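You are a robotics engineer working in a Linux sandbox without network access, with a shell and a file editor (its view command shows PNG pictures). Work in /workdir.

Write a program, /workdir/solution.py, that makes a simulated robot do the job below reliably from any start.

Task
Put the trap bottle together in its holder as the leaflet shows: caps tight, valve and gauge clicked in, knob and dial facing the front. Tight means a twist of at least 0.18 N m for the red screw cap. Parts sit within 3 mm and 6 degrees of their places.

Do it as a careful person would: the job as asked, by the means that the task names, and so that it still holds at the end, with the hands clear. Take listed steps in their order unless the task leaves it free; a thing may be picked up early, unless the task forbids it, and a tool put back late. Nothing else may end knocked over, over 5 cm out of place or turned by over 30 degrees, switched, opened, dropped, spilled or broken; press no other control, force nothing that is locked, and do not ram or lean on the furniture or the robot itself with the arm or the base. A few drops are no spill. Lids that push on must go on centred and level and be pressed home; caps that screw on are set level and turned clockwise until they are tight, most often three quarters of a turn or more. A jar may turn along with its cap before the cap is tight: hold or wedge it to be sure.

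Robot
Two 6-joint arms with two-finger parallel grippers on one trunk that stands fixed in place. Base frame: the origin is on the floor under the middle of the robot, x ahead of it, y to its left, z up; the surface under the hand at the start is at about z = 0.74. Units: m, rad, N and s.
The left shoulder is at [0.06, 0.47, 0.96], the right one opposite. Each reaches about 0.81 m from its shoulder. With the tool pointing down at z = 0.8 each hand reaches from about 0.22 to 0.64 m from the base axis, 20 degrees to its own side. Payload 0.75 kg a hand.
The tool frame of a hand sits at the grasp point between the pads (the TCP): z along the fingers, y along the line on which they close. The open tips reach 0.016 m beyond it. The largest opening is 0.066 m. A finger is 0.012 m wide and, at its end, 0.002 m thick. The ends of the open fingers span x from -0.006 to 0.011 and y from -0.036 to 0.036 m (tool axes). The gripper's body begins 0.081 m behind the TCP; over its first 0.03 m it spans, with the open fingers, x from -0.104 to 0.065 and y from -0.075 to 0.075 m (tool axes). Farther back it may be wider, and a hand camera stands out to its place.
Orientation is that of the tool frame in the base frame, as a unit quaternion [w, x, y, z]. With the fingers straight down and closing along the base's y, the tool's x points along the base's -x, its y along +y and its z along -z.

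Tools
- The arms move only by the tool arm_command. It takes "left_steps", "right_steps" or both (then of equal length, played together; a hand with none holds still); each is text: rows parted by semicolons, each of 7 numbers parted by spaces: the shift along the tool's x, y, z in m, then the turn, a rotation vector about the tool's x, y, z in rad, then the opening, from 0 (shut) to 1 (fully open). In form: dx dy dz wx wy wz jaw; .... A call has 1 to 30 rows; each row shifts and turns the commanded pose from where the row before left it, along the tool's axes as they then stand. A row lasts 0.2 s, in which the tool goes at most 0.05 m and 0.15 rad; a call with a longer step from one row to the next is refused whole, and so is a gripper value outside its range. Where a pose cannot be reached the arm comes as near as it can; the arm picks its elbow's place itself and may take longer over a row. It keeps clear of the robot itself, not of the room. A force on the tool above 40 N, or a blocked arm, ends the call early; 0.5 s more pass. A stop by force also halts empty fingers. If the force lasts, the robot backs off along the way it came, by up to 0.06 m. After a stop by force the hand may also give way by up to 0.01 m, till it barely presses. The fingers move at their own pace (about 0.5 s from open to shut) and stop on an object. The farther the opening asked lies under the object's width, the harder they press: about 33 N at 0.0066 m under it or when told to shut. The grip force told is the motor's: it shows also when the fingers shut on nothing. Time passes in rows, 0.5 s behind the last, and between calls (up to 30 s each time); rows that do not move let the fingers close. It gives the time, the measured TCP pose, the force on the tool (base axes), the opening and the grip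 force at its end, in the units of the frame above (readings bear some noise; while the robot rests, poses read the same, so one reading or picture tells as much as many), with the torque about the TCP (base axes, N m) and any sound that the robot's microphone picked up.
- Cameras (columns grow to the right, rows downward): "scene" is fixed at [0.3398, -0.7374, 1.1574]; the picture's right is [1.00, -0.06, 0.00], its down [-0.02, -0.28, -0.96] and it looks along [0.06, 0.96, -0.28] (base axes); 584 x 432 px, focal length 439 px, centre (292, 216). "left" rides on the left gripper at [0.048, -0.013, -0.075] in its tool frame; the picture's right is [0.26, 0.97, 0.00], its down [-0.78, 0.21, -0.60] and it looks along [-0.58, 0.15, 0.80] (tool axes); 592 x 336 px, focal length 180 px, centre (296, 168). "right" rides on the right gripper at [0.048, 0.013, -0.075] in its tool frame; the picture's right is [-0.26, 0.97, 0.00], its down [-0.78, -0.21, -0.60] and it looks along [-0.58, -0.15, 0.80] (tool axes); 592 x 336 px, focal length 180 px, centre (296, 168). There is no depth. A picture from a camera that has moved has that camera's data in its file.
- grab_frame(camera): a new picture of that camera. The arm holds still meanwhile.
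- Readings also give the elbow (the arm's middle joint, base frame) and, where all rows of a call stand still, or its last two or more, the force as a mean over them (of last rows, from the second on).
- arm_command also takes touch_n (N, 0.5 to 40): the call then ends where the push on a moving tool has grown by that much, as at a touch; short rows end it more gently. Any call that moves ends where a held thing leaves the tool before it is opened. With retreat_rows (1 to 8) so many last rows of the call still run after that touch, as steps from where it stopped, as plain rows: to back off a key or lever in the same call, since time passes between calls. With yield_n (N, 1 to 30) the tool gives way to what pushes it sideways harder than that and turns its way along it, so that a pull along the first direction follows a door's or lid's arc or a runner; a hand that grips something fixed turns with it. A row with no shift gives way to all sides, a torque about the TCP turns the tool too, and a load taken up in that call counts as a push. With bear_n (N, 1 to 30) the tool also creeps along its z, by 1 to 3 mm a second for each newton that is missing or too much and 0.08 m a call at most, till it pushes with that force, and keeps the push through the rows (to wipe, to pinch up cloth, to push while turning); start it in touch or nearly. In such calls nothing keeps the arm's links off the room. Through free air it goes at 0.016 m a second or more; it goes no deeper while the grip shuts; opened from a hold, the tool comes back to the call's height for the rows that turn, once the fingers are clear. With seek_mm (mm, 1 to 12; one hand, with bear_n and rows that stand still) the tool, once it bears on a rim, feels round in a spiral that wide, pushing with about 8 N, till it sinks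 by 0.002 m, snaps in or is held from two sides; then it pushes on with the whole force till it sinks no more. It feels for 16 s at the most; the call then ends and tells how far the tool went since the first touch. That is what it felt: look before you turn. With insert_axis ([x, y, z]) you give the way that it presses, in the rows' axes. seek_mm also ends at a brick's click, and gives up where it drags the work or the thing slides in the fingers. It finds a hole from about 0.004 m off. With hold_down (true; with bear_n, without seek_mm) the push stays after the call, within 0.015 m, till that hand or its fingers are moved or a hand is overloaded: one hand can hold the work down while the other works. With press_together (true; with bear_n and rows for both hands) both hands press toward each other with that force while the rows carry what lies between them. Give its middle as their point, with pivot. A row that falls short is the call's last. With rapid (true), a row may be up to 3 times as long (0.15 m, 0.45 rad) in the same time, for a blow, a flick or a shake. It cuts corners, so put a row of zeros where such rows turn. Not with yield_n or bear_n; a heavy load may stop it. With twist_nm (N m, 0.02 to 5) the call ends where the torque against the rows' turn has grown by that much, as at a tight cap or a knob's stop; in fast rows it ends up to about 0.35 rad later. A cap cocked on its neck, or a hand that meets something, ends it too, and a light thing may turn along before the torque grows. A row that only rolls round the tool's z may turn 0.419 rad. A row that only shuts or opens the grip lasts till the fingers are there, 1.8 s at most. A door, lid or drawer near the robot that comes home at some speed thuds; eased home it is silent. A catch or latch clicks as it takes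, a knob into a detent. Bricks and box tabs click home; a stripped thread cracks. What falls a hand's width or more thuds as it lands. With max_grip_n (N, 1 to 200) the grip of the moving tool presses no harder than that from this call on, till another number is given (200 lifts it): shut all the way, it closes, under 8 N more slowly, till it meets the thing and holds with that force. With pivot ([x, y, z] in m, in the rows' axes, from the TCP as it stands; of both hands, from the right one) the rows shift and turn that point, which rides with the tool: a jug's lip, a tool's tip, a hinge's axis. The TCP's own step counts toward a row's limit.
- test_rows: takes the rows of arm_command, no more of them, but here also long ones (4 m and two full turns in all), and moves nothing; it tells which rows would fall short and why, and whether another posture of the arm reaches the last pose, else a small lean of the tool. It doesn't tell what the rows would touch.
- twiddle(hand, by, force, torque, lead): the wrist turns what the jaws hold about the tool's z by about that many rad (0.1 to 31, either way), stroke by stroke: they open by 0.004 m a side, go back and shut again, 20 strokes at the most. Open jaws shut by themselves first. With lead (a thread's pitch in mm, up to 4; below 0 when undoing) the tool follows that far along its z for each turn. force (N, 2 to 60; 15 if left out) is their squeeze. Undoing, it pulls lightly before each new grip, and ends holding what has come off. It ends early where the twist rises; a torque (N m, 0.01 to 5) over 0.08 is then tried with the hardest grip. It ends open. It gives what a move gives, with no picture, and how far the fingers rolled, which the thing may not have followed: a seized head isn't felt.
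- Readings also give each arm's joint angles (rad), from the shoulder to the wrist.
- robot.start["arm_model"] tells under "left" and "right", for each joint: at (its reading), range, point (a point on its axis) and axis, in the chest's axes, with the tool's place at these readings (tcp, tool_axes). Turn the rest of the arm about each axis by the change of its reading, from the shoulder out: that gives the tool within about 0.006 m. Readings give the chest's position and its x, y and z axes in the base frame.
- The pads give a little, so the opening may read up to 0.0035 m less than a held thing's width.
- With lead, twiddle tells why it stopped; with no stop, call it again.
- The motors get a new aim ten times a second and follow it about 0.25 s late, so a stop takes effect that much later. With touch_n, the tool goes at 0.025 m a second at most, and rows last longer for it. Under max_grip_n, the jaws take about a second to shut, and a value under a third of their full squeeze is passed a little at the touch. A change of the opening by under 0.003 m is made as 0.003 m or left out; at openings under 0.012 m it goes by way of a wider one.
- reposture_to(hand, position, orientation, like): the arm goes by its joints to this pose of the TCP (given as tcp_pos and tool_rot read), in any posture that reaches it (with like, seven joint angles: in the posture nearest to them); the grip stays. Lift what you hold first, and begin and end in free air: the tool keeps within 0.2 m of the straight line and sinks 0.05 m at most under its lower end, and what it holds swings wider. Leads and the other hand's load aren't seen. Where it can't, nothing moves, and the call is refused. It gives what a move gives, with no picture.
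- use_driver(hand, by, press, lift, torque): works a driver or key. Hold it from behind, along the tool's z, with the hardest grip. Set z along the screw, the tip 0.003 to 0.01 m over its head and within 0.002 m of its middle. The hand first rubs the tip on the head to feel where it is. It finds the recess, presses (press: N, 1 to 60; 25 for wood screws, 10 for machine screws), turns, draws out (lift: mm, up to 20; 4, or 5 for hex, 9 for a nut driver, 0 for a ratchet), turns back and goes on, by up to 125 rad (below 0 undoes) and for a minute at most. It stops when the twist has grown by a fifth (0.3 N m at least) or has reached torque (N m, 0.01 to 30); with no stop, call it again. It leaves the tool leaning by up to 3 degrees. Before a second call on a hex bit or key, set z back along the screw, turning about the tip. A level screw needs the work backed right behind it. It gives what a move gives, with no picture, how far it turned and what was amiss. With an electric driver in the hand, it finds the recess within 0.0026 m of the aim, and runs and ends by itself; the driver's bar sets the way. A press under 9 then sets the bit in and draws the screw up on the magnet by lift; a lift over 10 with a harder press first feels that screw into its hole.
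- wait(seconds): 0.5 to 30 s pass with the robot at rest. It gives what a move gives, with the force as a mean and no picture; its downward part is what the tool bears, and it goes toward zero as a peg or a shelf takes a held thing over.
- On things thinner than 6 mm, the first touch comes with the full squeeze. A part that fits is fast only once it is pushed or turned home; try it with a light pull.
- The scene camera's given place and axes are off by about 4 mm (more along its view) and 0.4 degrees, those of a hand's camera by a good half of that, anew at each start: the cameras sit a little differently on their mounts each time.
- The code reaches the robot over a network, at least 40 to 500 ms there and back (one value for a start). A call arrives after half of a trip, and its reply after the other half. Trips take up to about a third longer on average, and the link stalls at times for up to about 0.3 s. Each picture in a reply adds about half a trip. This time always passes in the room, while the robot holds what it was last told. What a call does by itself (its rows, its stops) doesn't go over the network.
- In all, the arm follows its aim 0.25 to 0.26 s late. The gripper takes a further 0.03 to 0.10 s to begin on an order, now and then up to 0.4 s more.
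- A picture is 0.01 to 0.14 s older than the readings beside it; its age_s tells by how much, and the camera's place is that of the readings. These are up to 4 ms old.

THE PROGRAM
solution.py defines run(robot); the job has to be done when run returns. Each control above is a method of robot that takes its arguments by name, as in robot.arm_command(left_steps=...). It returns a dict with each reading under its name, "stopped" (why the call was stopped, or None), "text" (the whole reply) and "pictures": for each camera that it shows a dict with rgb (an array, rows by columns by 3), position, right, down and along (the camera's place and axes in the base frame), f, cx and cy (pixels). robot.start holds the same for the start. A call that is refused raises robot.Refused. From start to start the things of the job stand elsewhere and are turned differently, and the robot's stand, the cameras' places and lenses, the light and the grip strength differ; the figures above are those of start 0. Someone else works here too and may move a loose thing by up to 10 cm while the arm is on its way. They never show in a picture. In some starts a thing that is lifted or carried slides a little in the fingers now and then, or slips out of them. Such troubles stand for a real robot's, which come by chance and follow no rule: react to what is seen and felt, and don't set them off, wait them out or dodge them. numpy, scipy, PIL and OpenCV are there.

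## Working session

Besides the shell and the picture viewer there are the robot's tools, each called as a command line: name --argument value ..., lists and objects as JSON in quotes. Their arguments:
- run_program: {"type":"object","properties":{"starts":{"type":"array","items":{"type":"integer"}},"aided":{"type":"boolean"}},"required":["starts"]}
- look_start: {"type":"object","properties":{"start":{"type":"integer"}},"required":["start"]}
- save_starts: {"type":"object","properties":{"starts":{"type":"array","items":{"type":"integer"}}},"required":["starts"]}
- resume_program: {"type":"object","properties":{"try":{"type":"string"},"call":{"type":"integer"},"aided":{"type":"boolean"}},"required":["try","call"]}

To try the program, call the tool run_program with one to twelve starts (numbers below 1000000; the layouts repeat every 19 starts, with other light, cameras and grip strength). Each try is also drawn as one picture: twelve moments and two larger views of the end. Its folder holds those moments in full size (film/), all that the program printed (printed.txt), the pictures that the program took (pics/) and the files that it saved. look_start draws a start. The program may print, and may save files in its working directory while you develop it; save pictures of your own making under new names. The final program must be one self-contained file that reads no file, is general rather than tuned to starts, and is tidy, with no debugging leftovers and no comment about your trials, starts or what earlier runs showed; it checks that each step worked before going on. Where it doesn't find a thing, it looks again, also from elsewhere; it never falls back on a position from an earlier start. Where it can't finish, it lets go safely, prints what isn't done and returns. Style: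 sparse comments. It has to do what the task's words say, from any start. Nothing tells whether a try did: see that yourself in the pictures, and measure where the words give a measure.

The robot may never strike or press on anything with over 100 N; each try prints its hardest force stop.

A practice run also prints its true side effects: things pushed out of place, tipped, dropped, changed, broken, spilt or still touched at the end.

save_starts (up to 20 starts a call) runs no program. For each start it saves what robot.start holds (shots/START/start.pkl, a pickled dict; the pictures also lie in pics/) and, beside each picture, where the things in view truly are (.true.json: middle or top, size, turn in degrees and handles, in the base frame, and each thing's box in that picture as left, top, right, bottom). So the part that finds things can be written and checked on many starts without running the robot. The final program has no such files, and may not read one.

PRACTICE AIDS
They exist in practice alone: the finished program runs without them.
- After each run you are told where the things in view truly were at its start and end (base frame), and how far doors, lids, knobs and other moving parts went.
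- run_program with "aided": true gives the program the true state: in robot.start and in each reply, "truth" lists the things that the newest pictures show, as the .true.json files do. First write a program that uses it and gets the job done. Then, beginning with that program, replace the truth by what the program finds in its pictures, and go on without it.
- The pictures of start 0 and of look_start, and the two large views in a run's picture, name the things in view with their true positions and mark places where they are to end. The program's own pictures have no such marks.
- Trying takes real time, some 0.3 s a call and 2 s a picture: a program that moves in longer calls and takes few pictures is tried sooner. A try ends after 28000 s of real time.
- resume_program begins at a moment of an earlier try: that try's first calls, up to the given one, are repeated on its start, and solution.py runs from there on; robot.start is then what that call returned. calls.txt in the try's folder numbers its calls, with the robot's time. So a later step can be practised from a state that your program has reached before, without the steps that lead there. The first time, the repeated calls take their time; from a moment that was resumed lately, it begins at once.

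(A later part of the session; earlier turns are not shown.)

View /workdir/v/a.png

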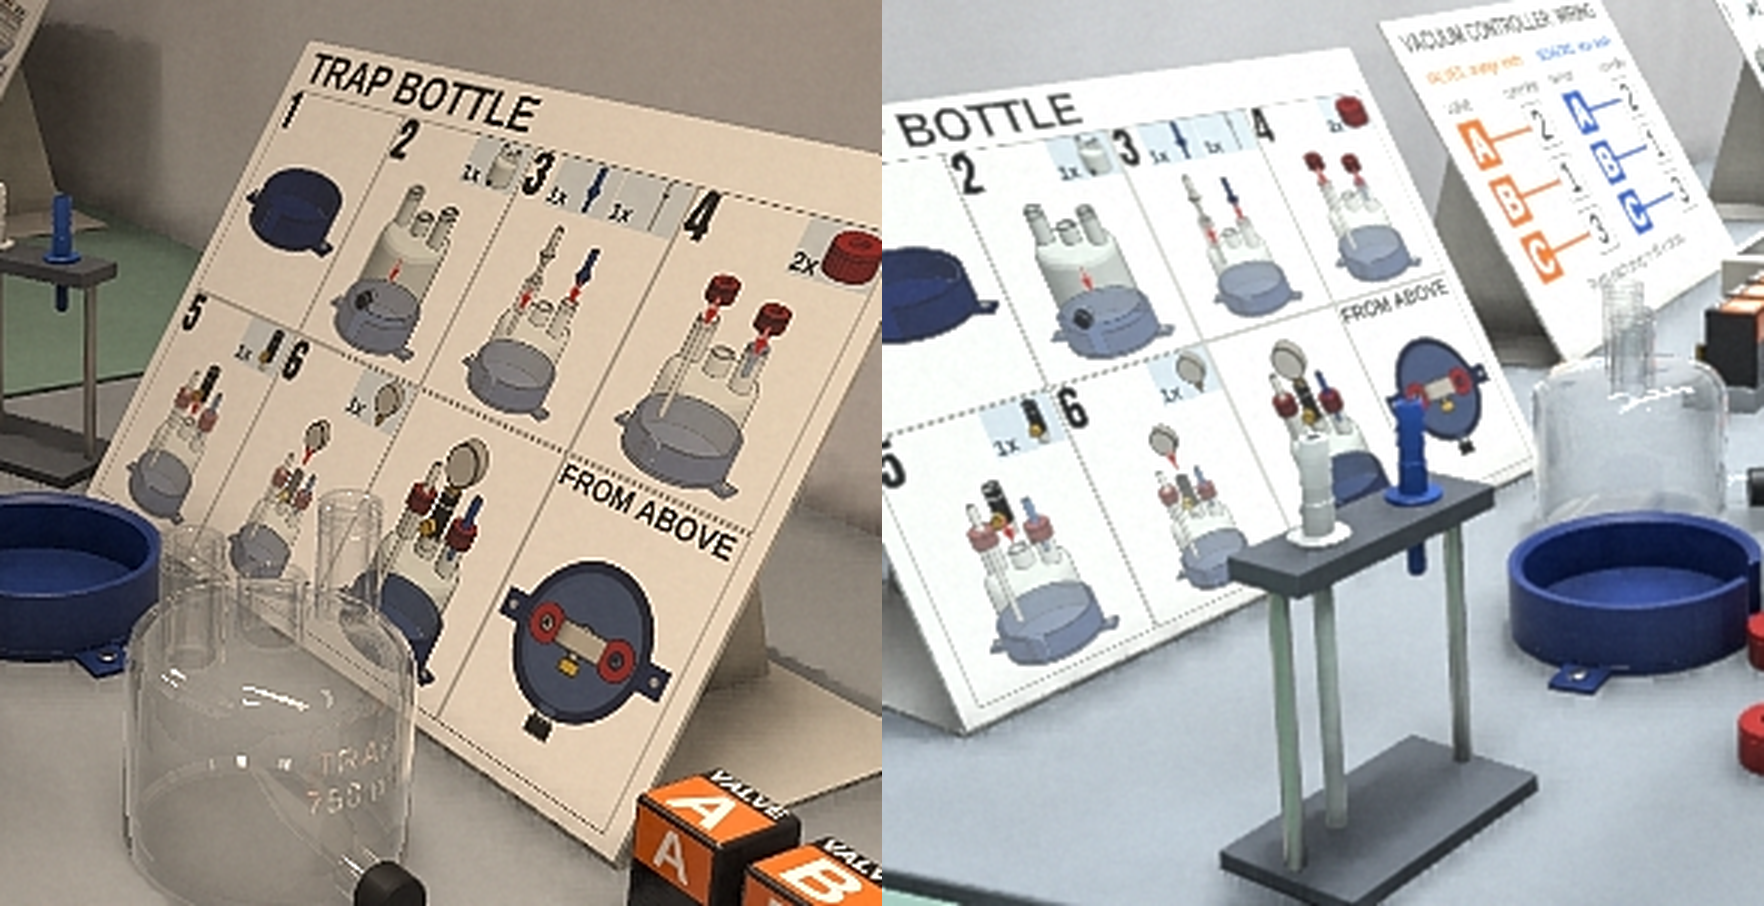

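View /workdir/runs/002_start5/pics/000_scene.png

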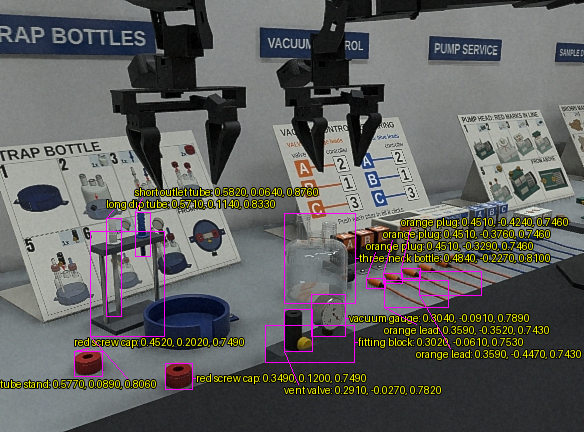

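```bash
cd /workdir; ls -R runs; python3 -c "
from PIL import Image
W=Image.new('RGB',(592*3,336*4))
for i,s in enumerate([1,2,3,4,5,6]):
    W.paste(Image.open(f'shots/{s}/pics/000_right.png'),(592*(i%3),336*(i//3)*2))
    W.paste(Image.open(f'shots/{s}/pics/000_left.png'),(592*(i%3),336*(i//3)*2+336))
W.save('v/a.png')
"
```

```text
runs:
002_start5

runs/002_start5:
pics

runs/002_start5/pics:
000_left.json
000_left.png
000_right.json
000_right.png
000_scene.json
000_scene.png
```

View /workdir/v/a.png

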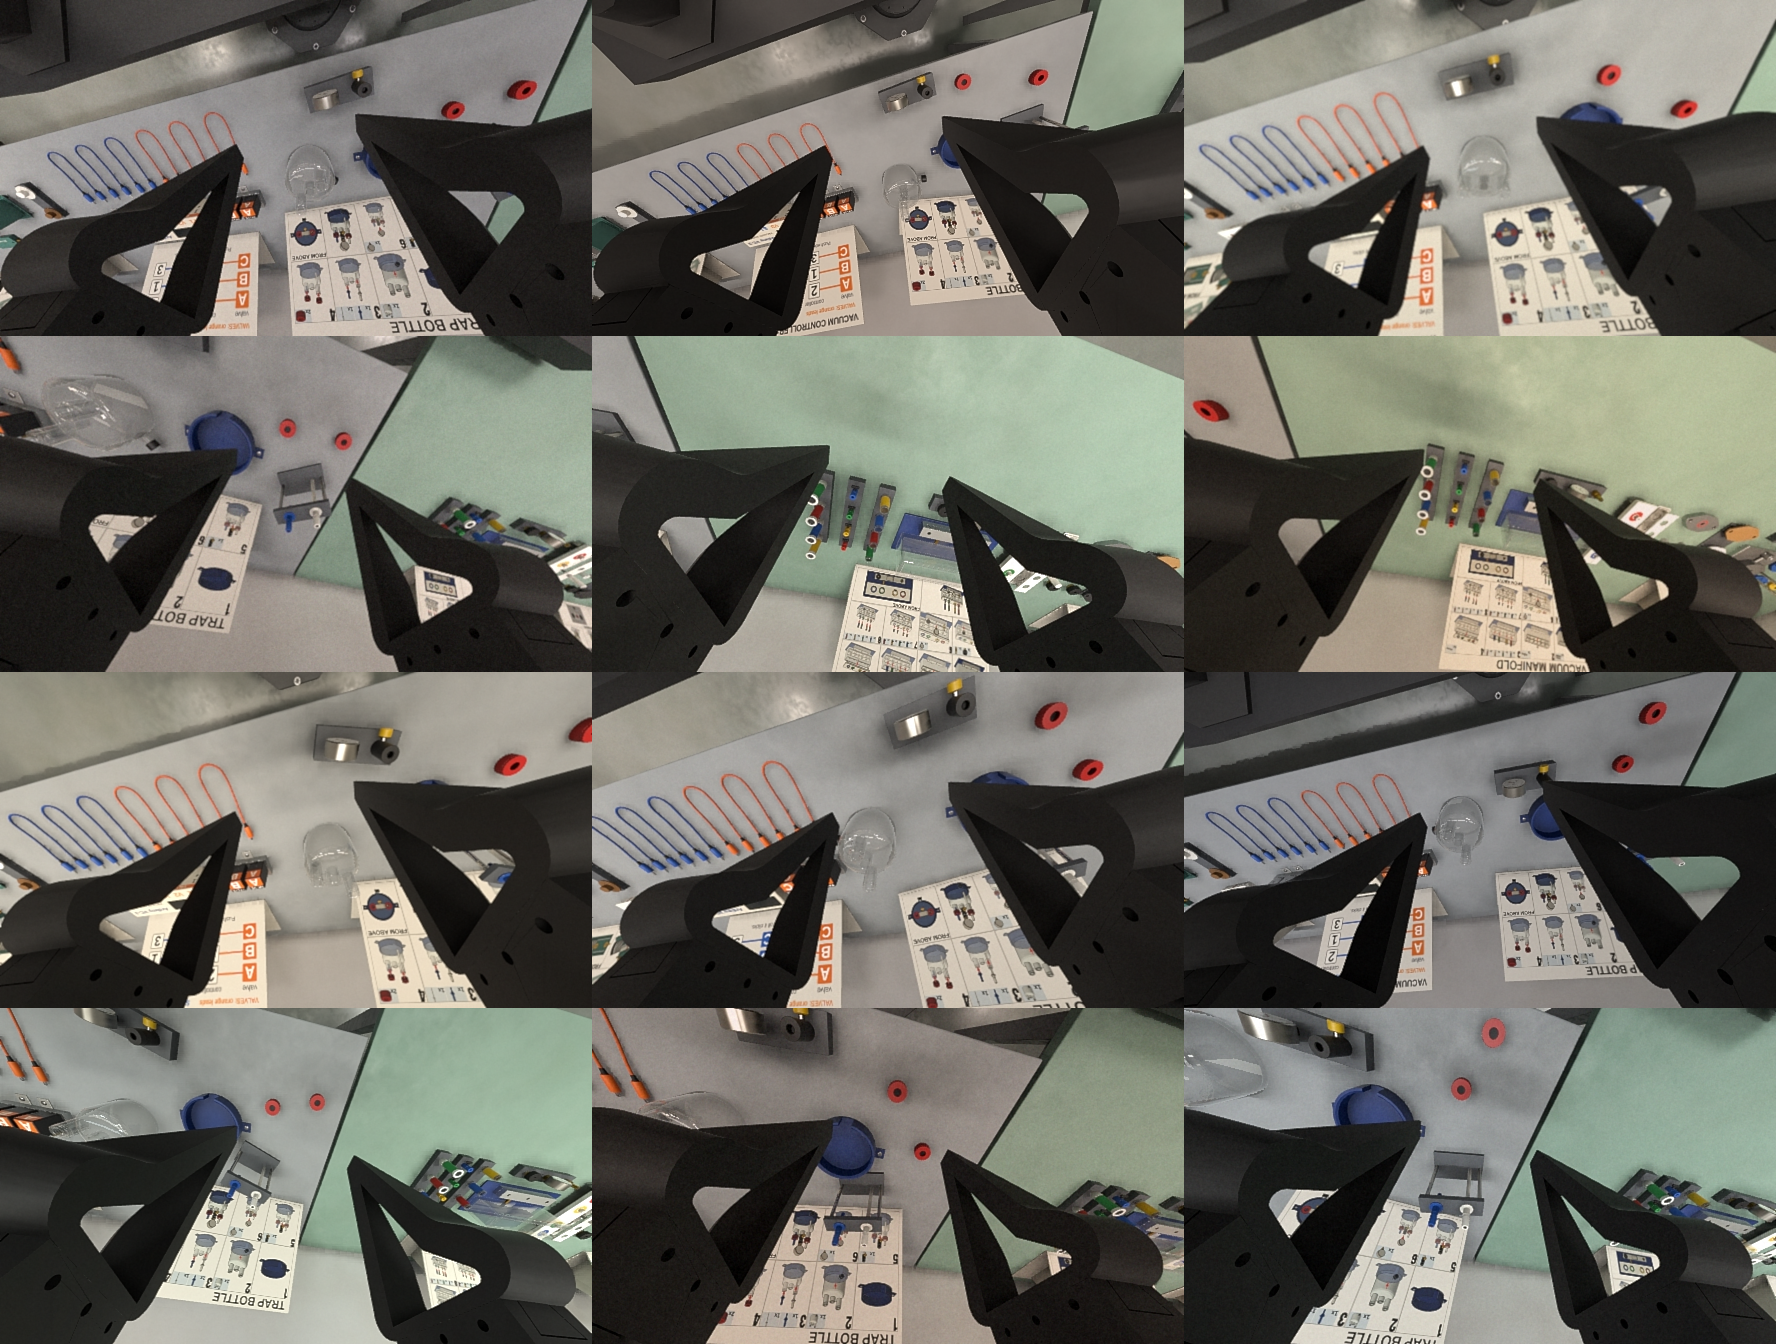

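```bash
cd /workdir; mkdir -p dev; cat > dev/h0.py <<'E'
import pickle, numpy as np, cv2
from scipy import ndimage as ni
def proj(c,P):
    d=P-c['position']; z=d@c['along']
    return np.stack([c['cx']+c['f']*(d@c['right'])/z, c['cy']+c['f']*(d@c['down'])/z],-1)
for s in range(19):
    d=pickle.load(open(f'shots/{s}/start.pkl','rb')); c=d['pictures']['scene']
    im=c['rgb'].astype(float)
    b=((im[...,2]-im[...,0])/(im.sum(-1)+20)>0.17).astype(float)
    a=np.linspace(0,2*np.pi,36,endpoint=False)
    def ring(r,z): return np.stack([r*np.cos(a),r*np.sin(a),z+0*a],-1)
    I=np.concatenate([ring(.06,.743),ring(.06,.758),ring(.06,.772),ring(.03,.76)])
    O=np.concatenate([ring(.075,.74),ring(.075,.778)])
    X,Y=np.meshgrid(np.arange(.3,.7,.003),np.arange(-.15,.35,.003))
    G=np.stack([X,Y,0*X],-1).reshape(-1,1,3)
    def sm(P):
        uv=proj(c,G+P); return ni.map_coordinates(b,[uv[...,1],uv[...,0]],order=1).mean(-1)
    sc=sm(I)-0.7*sm(O); k=sc.argmax(); p=G[k,0]
    print(s,p[:2].round(3),sc[k].round(2),'dL %.3f dR %.3f'%(np.hypot(p[0]-.06,p[1]-.47),np.hypot(p[0]-.06,p[1]+.47)))
E
python3 dev/h0.py
```

```text
0 [0.495 0.144] 0.41 dL 0.544 dR 0.752
1 [0.477 0.099] 0.65 dL 0.558 dR 0.705
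2 [ 0.534 -0.006] 0.64 dL 0.672 dR 0.663
3 [0.483 0.048] 0.62 dL 0.598 dR 0.669
4 [0.537 0.18 ] 0.69 dL 0.558 dR 0.806
5 [0.48  0.039] 0.74 dL 0.602 dR 0.660
6 [0.483 0.018] 0.68 dL 0.619 dR 0.646
7 [0.489 0.063] 0.53 dL 0.591 dR 0.684
8 [0.489 0.042] 0.67 dL 0.606 dR 0.668
9 [0.483 0.084] 0.69 dL 0.573 dR 0.697
10 [ 0.495 -0.072] 0.64 dL 0.695 dR 0.590
11 [0.516 0.075] 0.36 dL 0.603 dR 0.711
12 [0.483 0.048] 0.54 dL 0.598 dR 0.669
13 [0.495 0.045] 0.68 dL 0.608 dR 0.674
14 [0.486 0.036] 0.67 dL 0.608 dR 0.661
15 [0.486 0.054] 0.48 dL 0.595 dR 0.675
16 [0.483 0.045] 0.74 dL 0.600 dR 0.666
17 [0.489 0.036] 0.59 dL 0.610 dR 0.663
18 [0.489 0.048] 0.67 dL 0.602 dR 0.673
```

```bash
cd /workdir; cat > solution.py <<'E'
import numpy as np, time, os, sys, pickle
def show(tag, r):
    print('==',tag, 'pics', list(r.get('pictures',{})), 'stopped', r['stopped'])
    print(r['text'])
def run(robot):
    print(os.getcwd(), sys.version, os.cpu_count(), [m for m in dir(robot) if not m.startswith('_')])
    print(robot.start.keys())
    t=time.time()
    r=robot.arm_command(left_steps='0 0 0 0 0 0 1'); show('still',r); print(time.time()-t, r.keys()); t=time.time()
    r=robot.arm_command(left_steps='0 0 -0.03 0 0 0 1'); show('up',r); print(time.time()-t); t=time.time()
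    r=robot.arm_command(left_steps='0 0 0.03 0 0 0 1'); show('down',r); print(time.time()-t); t=time.time()
    r=robot.arm_command(left_steps='0 0 0 0 0 0 0;0 0 0 0 0 0 0'); show('close',r); print(time.time()-t); t=time.time()
    r=robot.test_rows(left_steps='-0.3 0 0 0 0 0 1'); print(r); print(time.time()-t); t=time.time()
    r=robot.reposture_to(hand='left',position=[0.4,0.2,1.0],orientation=[0,0,1,0]); show('repo',r); print(time.time()-t); t=time.time()
    r=robot.grab_frame(camera='left'); show('grab',r); print(time.time()-t); t=time.time()
    print({k:v for k,v in r['pictures']['left'].items() if k!='rgb'}); print(r.get('truth'))
    r=robot.wait(seconds=0.5); show('wait',r); print(time.time()-t); t=time.time()
    r=robot.grab_frame(camera='scene'); print(time.time()-t); t=time.time()
E
```

```text
(no output)
```

run_program --starts '[5]' --aided true

```text
start 5: the program ran to its end; ended at 6 s after 9 calls; force stops 0; side effects: none; picture: runs/003_start5/film.png
truly, at the start (base frame, m): three-neck bottle middle [0.484, -0.227, 0.81], turned -2.0 degrees; long dip tube middle [0.571, 0.114, 0.833], turned -78.0 degrees; short outlet tube middle [0.582, 0.064, 0.876], turned -78.0 degrees; red screw cap middle [0.452, 0.202, 0.749], turned 38.0 degrees; red screw cap middle [0.349, 0.12, 0.749], turned -97.0 degrees; vent valve middle [0.291, -0.027, 0.782], turned -85.0 degrees; vacuum gauge middle [0.304, -0.091, 0.789], turned -85.0 degrees; fitting block middle [0.302, -0.061, 0.753], turned -85.0 degrees; tube stand middle [0.577, 0.089, 0.806], turned -78.0 degrees; orange lead middle [0.359, -0.352, 0.743]; orange plug middle [0.451, -0.329, 0.746], turned 90.0 degrees; orange plug middle [0.451, -0.376, 0.746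], turned 90.0 degrees; orange plug middle [0.451, -0.424, 0.746], turned 90.0 degrees; orange lead middle [0.359, -0.447, 0.743]
truly, at the end (base frame, m): three-neck bottle middle [0.484, -0.227, 0.81], turned -2.0 degrees; long dip tube middle [0.571, 0.114, 0.833], turned -78.0 degrees; short outlet tube middle [0.582, 0.064, 0.876], turned -78.0 degrees; red screw cap middle [0.452, 0.202, 0.749], turned 38.0 degrees; red screw cap middle [0.349, 0.12, 0.749], turned -97.0 degrees; vent valve middle [0.291, -0.027, 0.782], turned -85.0 degrees; vacuum gauge middle [0.304, -0.091, 0.789], turned -85.0 degrees; fitting block middle [0.302, -0.061, 0.753], turned -85.0 degrees; tube stand middle [0.577, 0.089, 0.806], turned -78.0 degrees; orange lead middle [0.359, -0.352, 0.743]; orange plug middle [0.451, -0.329, 0.746], turned 90.0 degrees; orange plug middle [0.451, -0.376, 0.746], turned 90.0 degrees; orange plug middle [0.451, -0.424, 0.746], turned 90.0 degrees; orange lead middle [0.359, -0.447, 0.743]; leaflet middle [0.773, 0.022, 0.873], turned -79.0 degrees
 'centre': [0.349, 0.12, 0.749], 'size': [0.034, 0.034, 0.019], 'yaw': -97.0, 'tilt': 0, 'foot_top_z': [0.74, 0.759]}, {'name': 'vent valve', 'centre': [0.291, -0.027, 0.782], 'size': [0.024, 0.04, 0.067], 'yaw': -85.0, 'tilt': 0, 'foot_top_z': [0.749, 0.816]}, {'name': 'vacuum gauge', 'centre': [0.304, -0.091, 0.789], 'size': [0.048, 0.022, 0.068], 'yaw': -85.0, 'tilt': 0, 'foot_top_z': [0.755, 0.823]}, {'name': 'fitting block', 'centre': [0.302, -0.061, 0.753], 'size': [0.13, 0.05, 0.026], 'yaw': -85.0, 'tilt': 0, 'foot_top_z': [0.74, 0.766]}, {'name': 'tube stand', 'centre': [0.577, 0.089, 0.806], 'size': [0.11, 0.07, 0.132], 'yaw': -78.0, 'tilt': 0, 'foot_top_z': [0.74, 0.872]}, {'name': 'orange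 lead', 'centre': [0.359, -0.352, 0.743], 'corners': [[0.307, -0.334, 0.742], [0.307, -0.371, 0.742], [0.429, -0.376, 0.746], [0.429, -0.329, 0.746]], 'top_z': 0.747}, {'name': 'orange plug', 'centre': [0.451, -0.329, 0.746], 'size': [0.013, 0.013, 0.048], 'yaw': 90.0, 'tilt': 90, 'foot_top_z': [0.74, 0.753]}, {'name': 'orange plug', 'centre': [0.451, -0.376, 0.746], 'size': [0.013, 0.013, 0.048], 'yaw': 90.0, 'tilt': 90, 'foot_top_z': [0.74, 0.753]}, {'name': 'orange plug', 'centre': [0.451, -0.424, 0.746], 'size': [0.013, 0.013, 0.048], 'yaw': 90.0, 'tilt': 90, 'foot_top_z': [0.74, 0.753]}, {'name': 'orange lead', 'centre': [0.359, -0.447, 0.743], 'corners': [[0.307, -0.429, 0.742], [0.307, -0.466, 0.742], [0.429, -0.471, 0.746], [0.429, -0.424, 0.746]], 'top_z': 0.747}, {'name': 'leaflet', 'centre': [0.773, 0.022, 0.873], 'size': [0.42, 0.193, 0.265], 'yaw': -79.0, 'tilt': 0, 'foot_top_z': [0.74, 1.005]}]
== wait pics [] stopped None
clock: 6.0
left_tcp_pos: [0.4011, 0.2003, 0.9869]
left_tool_rot: [-0.013, -0.002, 1.0, 0.01]
left_contact_force: [5.3, -3.8, 0.5]
left_mean force: [4.1, -3.3, 0.81]
left_ft_torque: [0.05, -0.02, 0.0]
left_finger_gap: 0.0
left_finger_force: 24.3
left_joint angles: [0.668, 0.297, 0.0, 1.417, 0.0, 1.463, 0.672]
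left_elbow: [0.1741, 0.3798, 1.2289]
right_tcp_pos: [0.3301, -0.1243, 1.0114]
right_tool_rot: [-0.006, -0.003, 1.0, -0.006]
right_contact_force: [1.0, 0.2, 0.8]
right_mean force: [0.73, 0.89, 0.34]
right_ft_torque: [-0.02, 0.02, -0.01]
right_finger_gap: 0.066
right_finger_force: 0.0
right_joint angles: [0.906, 0.29, 0.0, 1.346, 0.002, 1.524, 0.901]
right_elbow: [0.1481, -0.3569, 1.2301]
chest position: [-0.0002, 0.0, 0.9601]
chest axes: [[1.0, 0.0, 0.0], [0.0, 1.0, 0.0], [0.0, 0.0, 1.0]]
1.1627075672149658
0.5921626091003418
```

```bash
cd /workdir; ls -R runs/003_start5; cat runs/003_start5/calls.txt; grep -v -E "^right_|^chest|elbow" runs/003_start5/printed.txt | cut -c1-600
```

```text
runs/003_start5:
calls.txt
film
film.png
pics
printed.txt
solution.py

runs/003_start5/film:
00_0s.png
01_0s.png
02_6s.png
03_6s.png
04_6s.png
05_6s.png
06_6s.png
07_6s.png
08_6s.png
09_6s.png
10_6s.png
11_6s.png

runs/003_start5/pics:
000_left.json
000_left.png
000_right.json
000_right.png
000_scene.json
000_scene.png
007_left.json
007_left.png
010_scene.json
010_scene.png
1 0.8 s arm_command
2 1.6 s arm_command
3 2.4 s arm_command
4 3.7 s arm_command
5 3.8 s test_rows
6 4.8 s reposture_to
7 4.9 s grab_frame
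8 6.0 s wait
9 6.1 s grab_frame
/workdir/runs/003_start5 3.13.15 (main, Aug  5 2026, 12:25:43) [GCC 15.3.0] 2 ['Refused', 'start']
== still pics [] stopped None
clock: 0.8
left_tcp_pos: [0.3356, 0.1105, 1.0112]
left_tool_rot: [-0.006, 0.002, 1.0, 0.007]
left_contact_force: [1.2, -1.5, 0.1]
left_mean force: [0.86, -1.36, 0.79]
left_ft_torque: [0.02, 0.02, 0.01]
left_finger_gap: 0.066
left_finger_force: 0.0
left_joint angles: [0.916, 0.344, 0.0, 1.265, 0.002, 1.552, 0.913]
left joints allow a turn about the tool's z of: [3.84, -2.094]
== up pics [] stopped None
clock: 1.6
left_tcp_pos: [0.3347, 0.1115, 1.0364]
left_tool_rot: [-0.008, 0.002, 1.0, 0.01]
left_contact_force: [-1.3, 1.3, -2.6]
left_ft_torque: [-0.03, -0.03, -0.01]
left_finger_gap: 0.066
left_finger_force: 0.0
left_joint angles: [0.916, 0.346, 0.0, 1.18, 0.002, 1.644, 0.913]
left joints allow a turn about the tool's z of: [3.84, -2.094]
1.126861333847046
== down pics [] stopped None
clock: 2.4
left_tcp_pos: [0.3363, 0.1093, 1.0142]
left_tool_rot: [-0.004, 0.002, 1.0, 0.005]
left_contact_force: [1.9, -1.9, 0.9]
left_ft_torque: [0.03, -0.01, -0.02]
left_finger_gap: 0.066
left_finger_force: 0.2
left_joint angles: [0.916, 0.344, 0.0, 1.255, 0.002, 1.557, 0.913]
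left joints allow a turn about the tool's z of: [3.84, -2.094]
0.9152617454528809
== close pics [] stopped None
clock: 3.7
left_tcp_pos: [0.3368, 0.11, 1.0129]
left_tool_rot: [-0.003, 0.002, 1.0, 0.006]
left_contact_force: [0.4, -0.8, 1.1]
left_mean force: [1.45, -1.87, 1.03]
left_ft_torque: [-0.04, -0.01, 0.02]
left_finger_gap: 0.0
left_finger_force: 23.9
left_joint angles: [0.916, 0.344, 0.0, 1.26, -0.002, 1.553, 0.913]
left joints allow a turn about the tool's z of: [3.84, -2.094]
1.5210888385772705
{'stopped': None, 'text': 'left hand would fall short: row 1 (row 1: the arm is stretched; short by 0.162 m and 0.0 rad; no clear posture reaches the last pose from here)', 'left hand would fall short': 'row 1 (row 1: the arm is stretched; short by 0.162 m and 0.0 rad; no clear posture reaches the last pose from here)', 'truth': [{'name': 'three-neck bottle', 'centre': [0.484, -0.227, 0.81], 'size': [0.113, 0.14, 0.14], 'yaw': -2.0, 'tilt': 0, 'foot_top_z': [0.74, 0.88]}, {'name': 'long dip tube', 'centre': [0.571, 0.114, 0.833], 'size': [0.023, 0.023, 0.158], 'yaw': -78.0, 'tilt': 0, 'foot_to
0.17948174476623535
== repo pics [] stopped None
clock: 4.8
left_tcp_pos: [0.4014, 0.2003, 0.9871]
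left_tool_rot: [-0.013, -0.002, 1.0, 0.011]
left_contact_force: [3.4, -3.5, -0.2]
left_ft_torque: [0.02, 0.0, 0.04]
left_finger_gap: 0.0
left_finger_force: 24.1
left_joint angles: [0.668, 0.298, 0.0, 1.414, 0.0, 1.464, 0.674]
1.1565520763397217
== grab pics ['left'] stopped None
taken
0.5411736965179443
{'position': array([0.3564, 0.1855, 1.063 ]), 'right': array([-0.2607,  0.965 ,  0.0297]), 'down': array([0.7912, 0.1959, 0.5793]), 'along': array([ 0.5531,  0.1746, -0.8146]), 'f': 179.9, 'cx': 296.0, 'cy': 168.0, 'age_s': 0.049}
[{'name': 'three-neck bottle', 'centre': [0.484, -0.227, 0.81], 'size': [0.113, 0.14, 0.14], 'yaw': -2.0, 'tilt': 0, 'foot_top_z': [0.74, 0.88]}, {'name': 'long dip tube', 'centre': [0.571, 0.114, 0.833], 'size': [0.023, 0.023, 0.158], 'yaw': -78.0, 'tilt': 0, 'foot_top_z': [0.754, 0.912]}, {'name': 'short outlet tube', 'centre': [0.582, 0.064, 0.876], 'size': [0.023, 0.023, 0.072], 'yaw': -78.0, 'tilt': 0, 'foot_top_z': [0.84, 0.912]}, {'name': 'red screw cap', 'centre': [0.452, 0.202, 0.749], 'size': [0.034, 0.034, 0.019], 'yaw': 38.0, 'tilt': 0, 'foot_top_z': [0.74, 0.759]}, {'name': 'red s
== wait pics [] stopped None
clock: 6.0
left_tcp_pos: [0.4011, 0.2003, 0.9869]
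left_tool_rot: [-0.013, -0.002, 1.0, 0.01]
left_contact_force: [5.3, -3.8, 0.5]
left_mean force: [4.1, -3.3, 0.81]
left_ft_torque: [0.05, -0.02, 0.0]
left_finger_gap: 0.0
left_finger_force: 24.3
left_joint angles: [0.668, 0.297, 0.0, 1.417, 0.0, 1.463, 0.672]
1.1627075672149658
0.5921626091003418
```

```bash
cd /workdir; cat > dev/kin.py <<'E'
import numpy as np
from scipy.spatial.transform import Rotation as Rot
SIGN={'left':-1.0,'right':1.0}
def Rx(a): c,s=np.cos(a),np.sin(a); return np.array([[1,0,0],[0,c,-s],[0,s,c]])
def Ry(a): c,s=np.cos(a),np.sin(a); return np.array([[c,0,s],[0,1,0],[-s,0,c]])
def Rz(a): c,s=np.cos(a),np.sin(a); return np.array([[c,-s,0],[s,c,0],[0,0,1]])
def T(R=np.eye(3),p=(0,0,0)):
    M=np.eye(4); M[:3,:3]=R; M[:3,3]=p; return M
def shoulder(h): return np.array([0.06,-0.47*SIGN[h],0.96])
def canon(h,q7):
    s=SIGN[h]; return np.array([s*q7[0],q7[1],q7[3],s*q7[4],q7[5],s*q7[6]])
def uncanon(h,q):
    s=SIGN[h]; return [float(v) for v in (s*q[0],q[1],0.0,q[2],s*q[3],q[4],s*q[5])]
def fk(h,q):
    A=Rz(q[0]); B=A@Ry(q[1]); C=B@Ry(q[2]); R=C@Rz(q[3])@Ry(q[4])@Rz(q[5])
    return T(R,shoulder(h)+B@[0.06,0,0.3]+C@[0,0,0.3]+R@[0,0,0.2])
LO=np.array([-3.05,-1.81,0.035,-3.05,-1.83,-3.05]); HI=np.array([3.05,1.22,3.1,3.05,2.19,3.05])
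def ik(h,M,flip=False):
    w=M[:3,3]-0.2*M[:3,2]-shoulder(h)
    az=np.arctan2(w[1],w[0]); r=np.hypot(w[0],w[1]); d=np.hypot(r,w[2])
    a,b,o=np.hypot(.06,.3),.3,np.arctan2(.06,.3)
    c=(d*d-a*a-b*b)/(2*a*b)
    if c>1: return None
    bend=np.arccos(c)
    q2=np.arctan2(r,w[2])-np.arctan2(b*np.sin(bend),a+b*np.cos(bend))-o; q3=bend+o
    W=(Rz(az)@Ry(q2+q3)).T@M[:3,:3]
    s=-1 if flip else 1
    q5=s*np.arccos(np.clip(W[2,2],-1,1)); q4=np.arctan2(s*W[1,2],s*W[0,2]); q6=np.arctan2(s*W[2,1],-s*W[2,0])
    q=np.array([az,q2,q3,q4,q5,q6])
    return q if np.all(q>LO) and np.all(q<HI) else None
def pose(p,az=0,tilt=0,roll=0):
    """tool leaning by tilt toward azimuth az (degrees); roll 0: camera under the hand"""
    return T(Rz(np.radians(az))@Ry(np.pi-np.radians(tilt))@Rz(np.radians(roll)),p)
def quat(M): x,y,z,w=Rot.from_matrix(M[:3,:3]).as_quat(); return [float(w),float(x),float(y),float(z)]
def readpose(r,h):
    w,x,y,z=r[h+'_tool_rot']; return T(Rot.from_quat([x,y,z,w]).as_matrix(),r[h+'_tcp_pos'])
def campose(c):
    R=np.stack([c['right'],c['down'],c['along']],1); u,_,v=np.linalg.svd(R); return T(u@v,c['position'])
E
cat > /tmp/t.py <<'E'
import sys; sys.path.insert(0,'/workdir/dev')
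from kin import *
import pickle
np.set_printoptions(precision=4,suppress=True,linewidth=160)
for s in range(6):
  d=pickle.load(open(f'/workdir/shots/{s}/start.pkl','rb'))
  for h in ['left','right']:
    q=canon(h,d['arm_model'][h]['at']); M=fk(h,q); R=readpose(d,h)
    R2=T(np.array(d['arm_model'][h]['tool_axes']).T,np.array(d['arm_model'][h]['tcp'])+d['chest position'])
    E=np.linalg.inv(M)@R2; C=np.linalg.inv(R2)@campose(d['pictures'][h])
    print(h,E[:3,3],Rot.from_matrix(E[:3,:3]).as_rotvec(),np.abs(ik(h,M)-q).max().round(5),C[:3,3],Rot.from_matrix(C[:3,:3]).as_rotvec())
E
python3 /tmp/t.py
```

```text
left [ 0.0004 -0.0003 -0.0004] [-0.     -0.0008 -0.0007] 0.0 [ 0.0474 -0.0135 -0.0747] [-0.544  -0.417   1.2632]
right [ 0.0004 -0.0003 -0.0006] [-0.0001 -0.0008  0.0009] 0.0 [ 0.0474  0.0119 -0.0739] [-0.4485 -0.5809  1.7581]
left [ 0.0003  0.0001 -0.0006] [ 0.0001 -0.0008 -0.0008] 0.0 [ 0.0482 -0.0116 -0.0747] [-0.5427 -0.4194  1.2635]
right [ 0.     -0.0004 -0.0007] [ 0.     -0.0008  0.0008] 0.0 [ 0.0485  0.0133 -0.0733] [-0.4475 -0.5833  1.7582]
left [ 0.0001 -0.0003 -0.0003] [-0.     -0.0007 -0.0008] 0.0 [ 0.0477 -0.0114 -0.0752] [-0.5437 -0.419   1.264 ]
right [ 0.     -0.0004 -0.0003] [ 0.     -0.0007  0.0007] 0.0 [ 0.0476  0.0137 -0.0738] [-0.4485 -0.5828  1.7589]
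left [ 0.0003 -0.0002 -0.0004] [-0.     -0.0008 -0.0009] 0.0 [ 0.0471 -0.0123 -0.0747] [-0.5429 -0.4185  1.2636]
right [ 0.0001 -0.0003 -0.0005] [-0.     -0.0009  0.0008] 0.0 [ 0.0471  0.0131 -0.0738] [-0.4474 -0.5825  1.7587]
left [ 0.0004  0.0003 -0.0004] [ 0.     -0.0006 -0.0008] 0.0 [ 0.0482 -0.0141 -0.0748] [-0.5442 -0.4183  1.2635]
right [ 0.0002 -0.0001 -0.0007] [-0.0001 -0.0008  0.0008] 0.0 [ 0.0482  0.0115 -0.0734] [-0.4489 -0.582   1.7583]
left [ 0.0005  0.0003 -0.0004] [-0.0001 -0.0007 -0.0007] 0.0 [ 0.0466 -0.0129 -0.0747] [-0.5443 -0.4164  1.2636]
right [ 0.0004 -0.0003 -0.0005] [-0.0001 -0.0008  0.0009] 0.0 [ 0.0465  0.0125 -0.074 ] [-0.4484 -0.58    1.7588]
```

```bash
cd /workdir; cat > solution.py <<'E'
import sys; sys.path.insert(0,'/workdir/dev')
from kin import *
import pickle
def run(robot):
    log=[]
    def go(h,M):
        q=ik(h,M)
        if q is None: print('no ik',h,M[:3,3]); return
        try: r=robot.reposture_to(hand=h,position=[float(v) for v in M[:3,3]],orientation=quat(M),like=uncanon(h,q))
        except robot.Refused as e: print('refused',e); return
        r=robot.wait(seconds=0.5)
        g=robot.grab_frame(camera=h)
        log.append(dict(h=h,cmd=M,q=canon(h,r[h+'_joint angles']),tool=readpose(r,h),pic=g['pictures'][h],truth=g.get('truth'),F=r[h+'_mean force'],tq=r[h+'_ft_torque'],gap=r[h+'_finger_gap']))
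        if r['stopped']: print(r['stopped'])
    for h,s in (('left',1),('right',-1)):
        o='right' if h=='left' else 'left'
        M=pose([0.33,-0.4*s,1.08]); robot.reposture_to(hand=o,position=list(M[:3,3]),orientation=quat(M))
        y0=0.06 if s>0 else -0.03
        L=[]
        for x,y,z in [(.33,.12,1.08),(.33,.04,1.02),(.40,.12,1.0),(.45,.2,1.0)]:
            for roll in (0,50,100,-50,-100): L.append(pose([x,y*s,z],0,0,roll))
        for x,y,z in [(.42,y0,1.02),(.5,y0,.98),(.52,y0+.1*s,1.0),(.45,y0-.1*s,1.0)]:
            for az,t,roll in [(-45*s,25,0),(0,25,0),(-80*s,30,0),(-45*s,45,0),(0,45,180),(-10*s,30,180),(-90*s,45,180),(-45*s,35,90),(-45*s,35,-90)]:
                L.append(pose([x,y,z],az,t,roll))
        for M in L: go(h,M)
    pickle.dump(dict(log=log,start=robot.start),open('log.pkl','wb'))
    print(len(log))
E
```

```text
(no output)
```

run_program --starts '[5]' --aided true

```text
start 5: the program ran to its end; ended at 343 s after 317 calls; force stops 0; side effects: none; picture: runs/004_start5/film.png
truly, at the start (base frame, m): three-neck bottle middle [0.484, -0.227, 0.81], turned -2.0 degrees; long dip tube middle [0.571, 0.114, 0.833], turned -78.0 degrees; short outlet tube middle [0.582, 0.064, 0.876], turned -78.0 degrees; red screw cap middle [0.452, 0.202, 0.749], turned 38.0 degrees; red screw cap middle [0.349, 0.12, 0.749], turned -97.0 degrees; vent valve middle [0.291, -0.027, 0.782], turned -85.0 degrees; vacuum gauge middle [0.304, -0.091, 0.789], turned -85.0 degrees; fitting block middle [0.302, -0.061, 0.753], turned -85.0 degrees; tube stand middle [0.577, 0.089, 0.806], turned -78.0 degrees; orange lead middle [0.359, -0.352, 0.743]; orange plug middle [0.451, -0.329, 0.746], turned 90.0 degrees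; orange plug middle [0.451, -0.376, 0.746], turned 90.0 degrees; orange plug middle [0.451, -0.424, 0.746], turned 90.0 degrees; orange lead middle [0.359, -0.447, 0.743]
truly, at the end (base frame, m): three-neck bottle middle [0.484, -0.227, 0.81], turned -2.0 degrees; long dip tube middle [0.571, 0.114, 0.833], turned -78.0 degrees; short outlet tube middle [0.582, 0.064, 0.876], turned -78.0 degrees; red screw cap middle [0.452, 0.202, 0.749], turned 38.0 degrees; red screw cap middle [0.349, 0.12, 0.749], turned -97.0 degrees; vent valve middle [0.291, -0.027, 0.782], turned -85.0 degrees; vacuum gauge middle [0.304, -0.091, 0.789], turned -85.0 degrees; tube stand middle [0.577, 0.089, 0.806], turned -78.0 degrees; fitting block middle [0.302, -0.061, 0.753], turned -85.0 degrees; leaflet middle [0.773, 0.022, 0.873], turned -79.0 degrees
no ik left [ 0.45 -0.04  1.  ]
no ik left [ 0.45 -0.04  1.  ]
no ik right [0.45 0.07 1.  ]
no ik right [0.45 0.07 1.  ]
no ik right [0.45 0.07 1.  ]
no ik right [0.45 0.07 1.  ]
no ik right [0.45 0.07 1.  ]
105
```

```bash
cd /workdir; cat > dev/mont.py <<'E'
import numpy as np, cv2
def mont(ims,cols,path,labels=None,scale=1):
    ims=[np.ascontiguousarray(i).copy() for i in ims]
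    if scale!=1: ims=[cv2.resize(i,None,fx=scale,fy=scale,interpolation=cv2.INTER_CUBIC if scale>1 else cv2.INTER_AREA) for i in ims]
    h=max(i.shape[0] for i in ims); w=max(i.shape[1] for i in ims); rows=-(-len(ims)//cols)
    W=np.zeros((h*rows,w*cols,3),np.uint8)
    for k,i in enumerate(ims):
        if labels is not None: cv2.putText(i,str(labels[k]),(3,16),0,0.55,(255,255,0),2)
        W[h*(k//cols):h*(k//cols)+i.shape[0],w*(k%cols):w*(k%cols)+i.shape[1]]=i
    cv2.imwrite(path,W[...,::-1])
E
python3 -c "
import sys; sys.path.insert(0,'dev')
from mont import *; import pickle
L=pickle.load(open('runs/004_start5/log.pkl','rb'))['log']
ix=[0,6,11,17,20,23,24,25,29,32,33,34]
mont([L[i]['pic']['rgb'] for i in ix],3,'v/a.png',ix)
"
```

```text
(no output)
```

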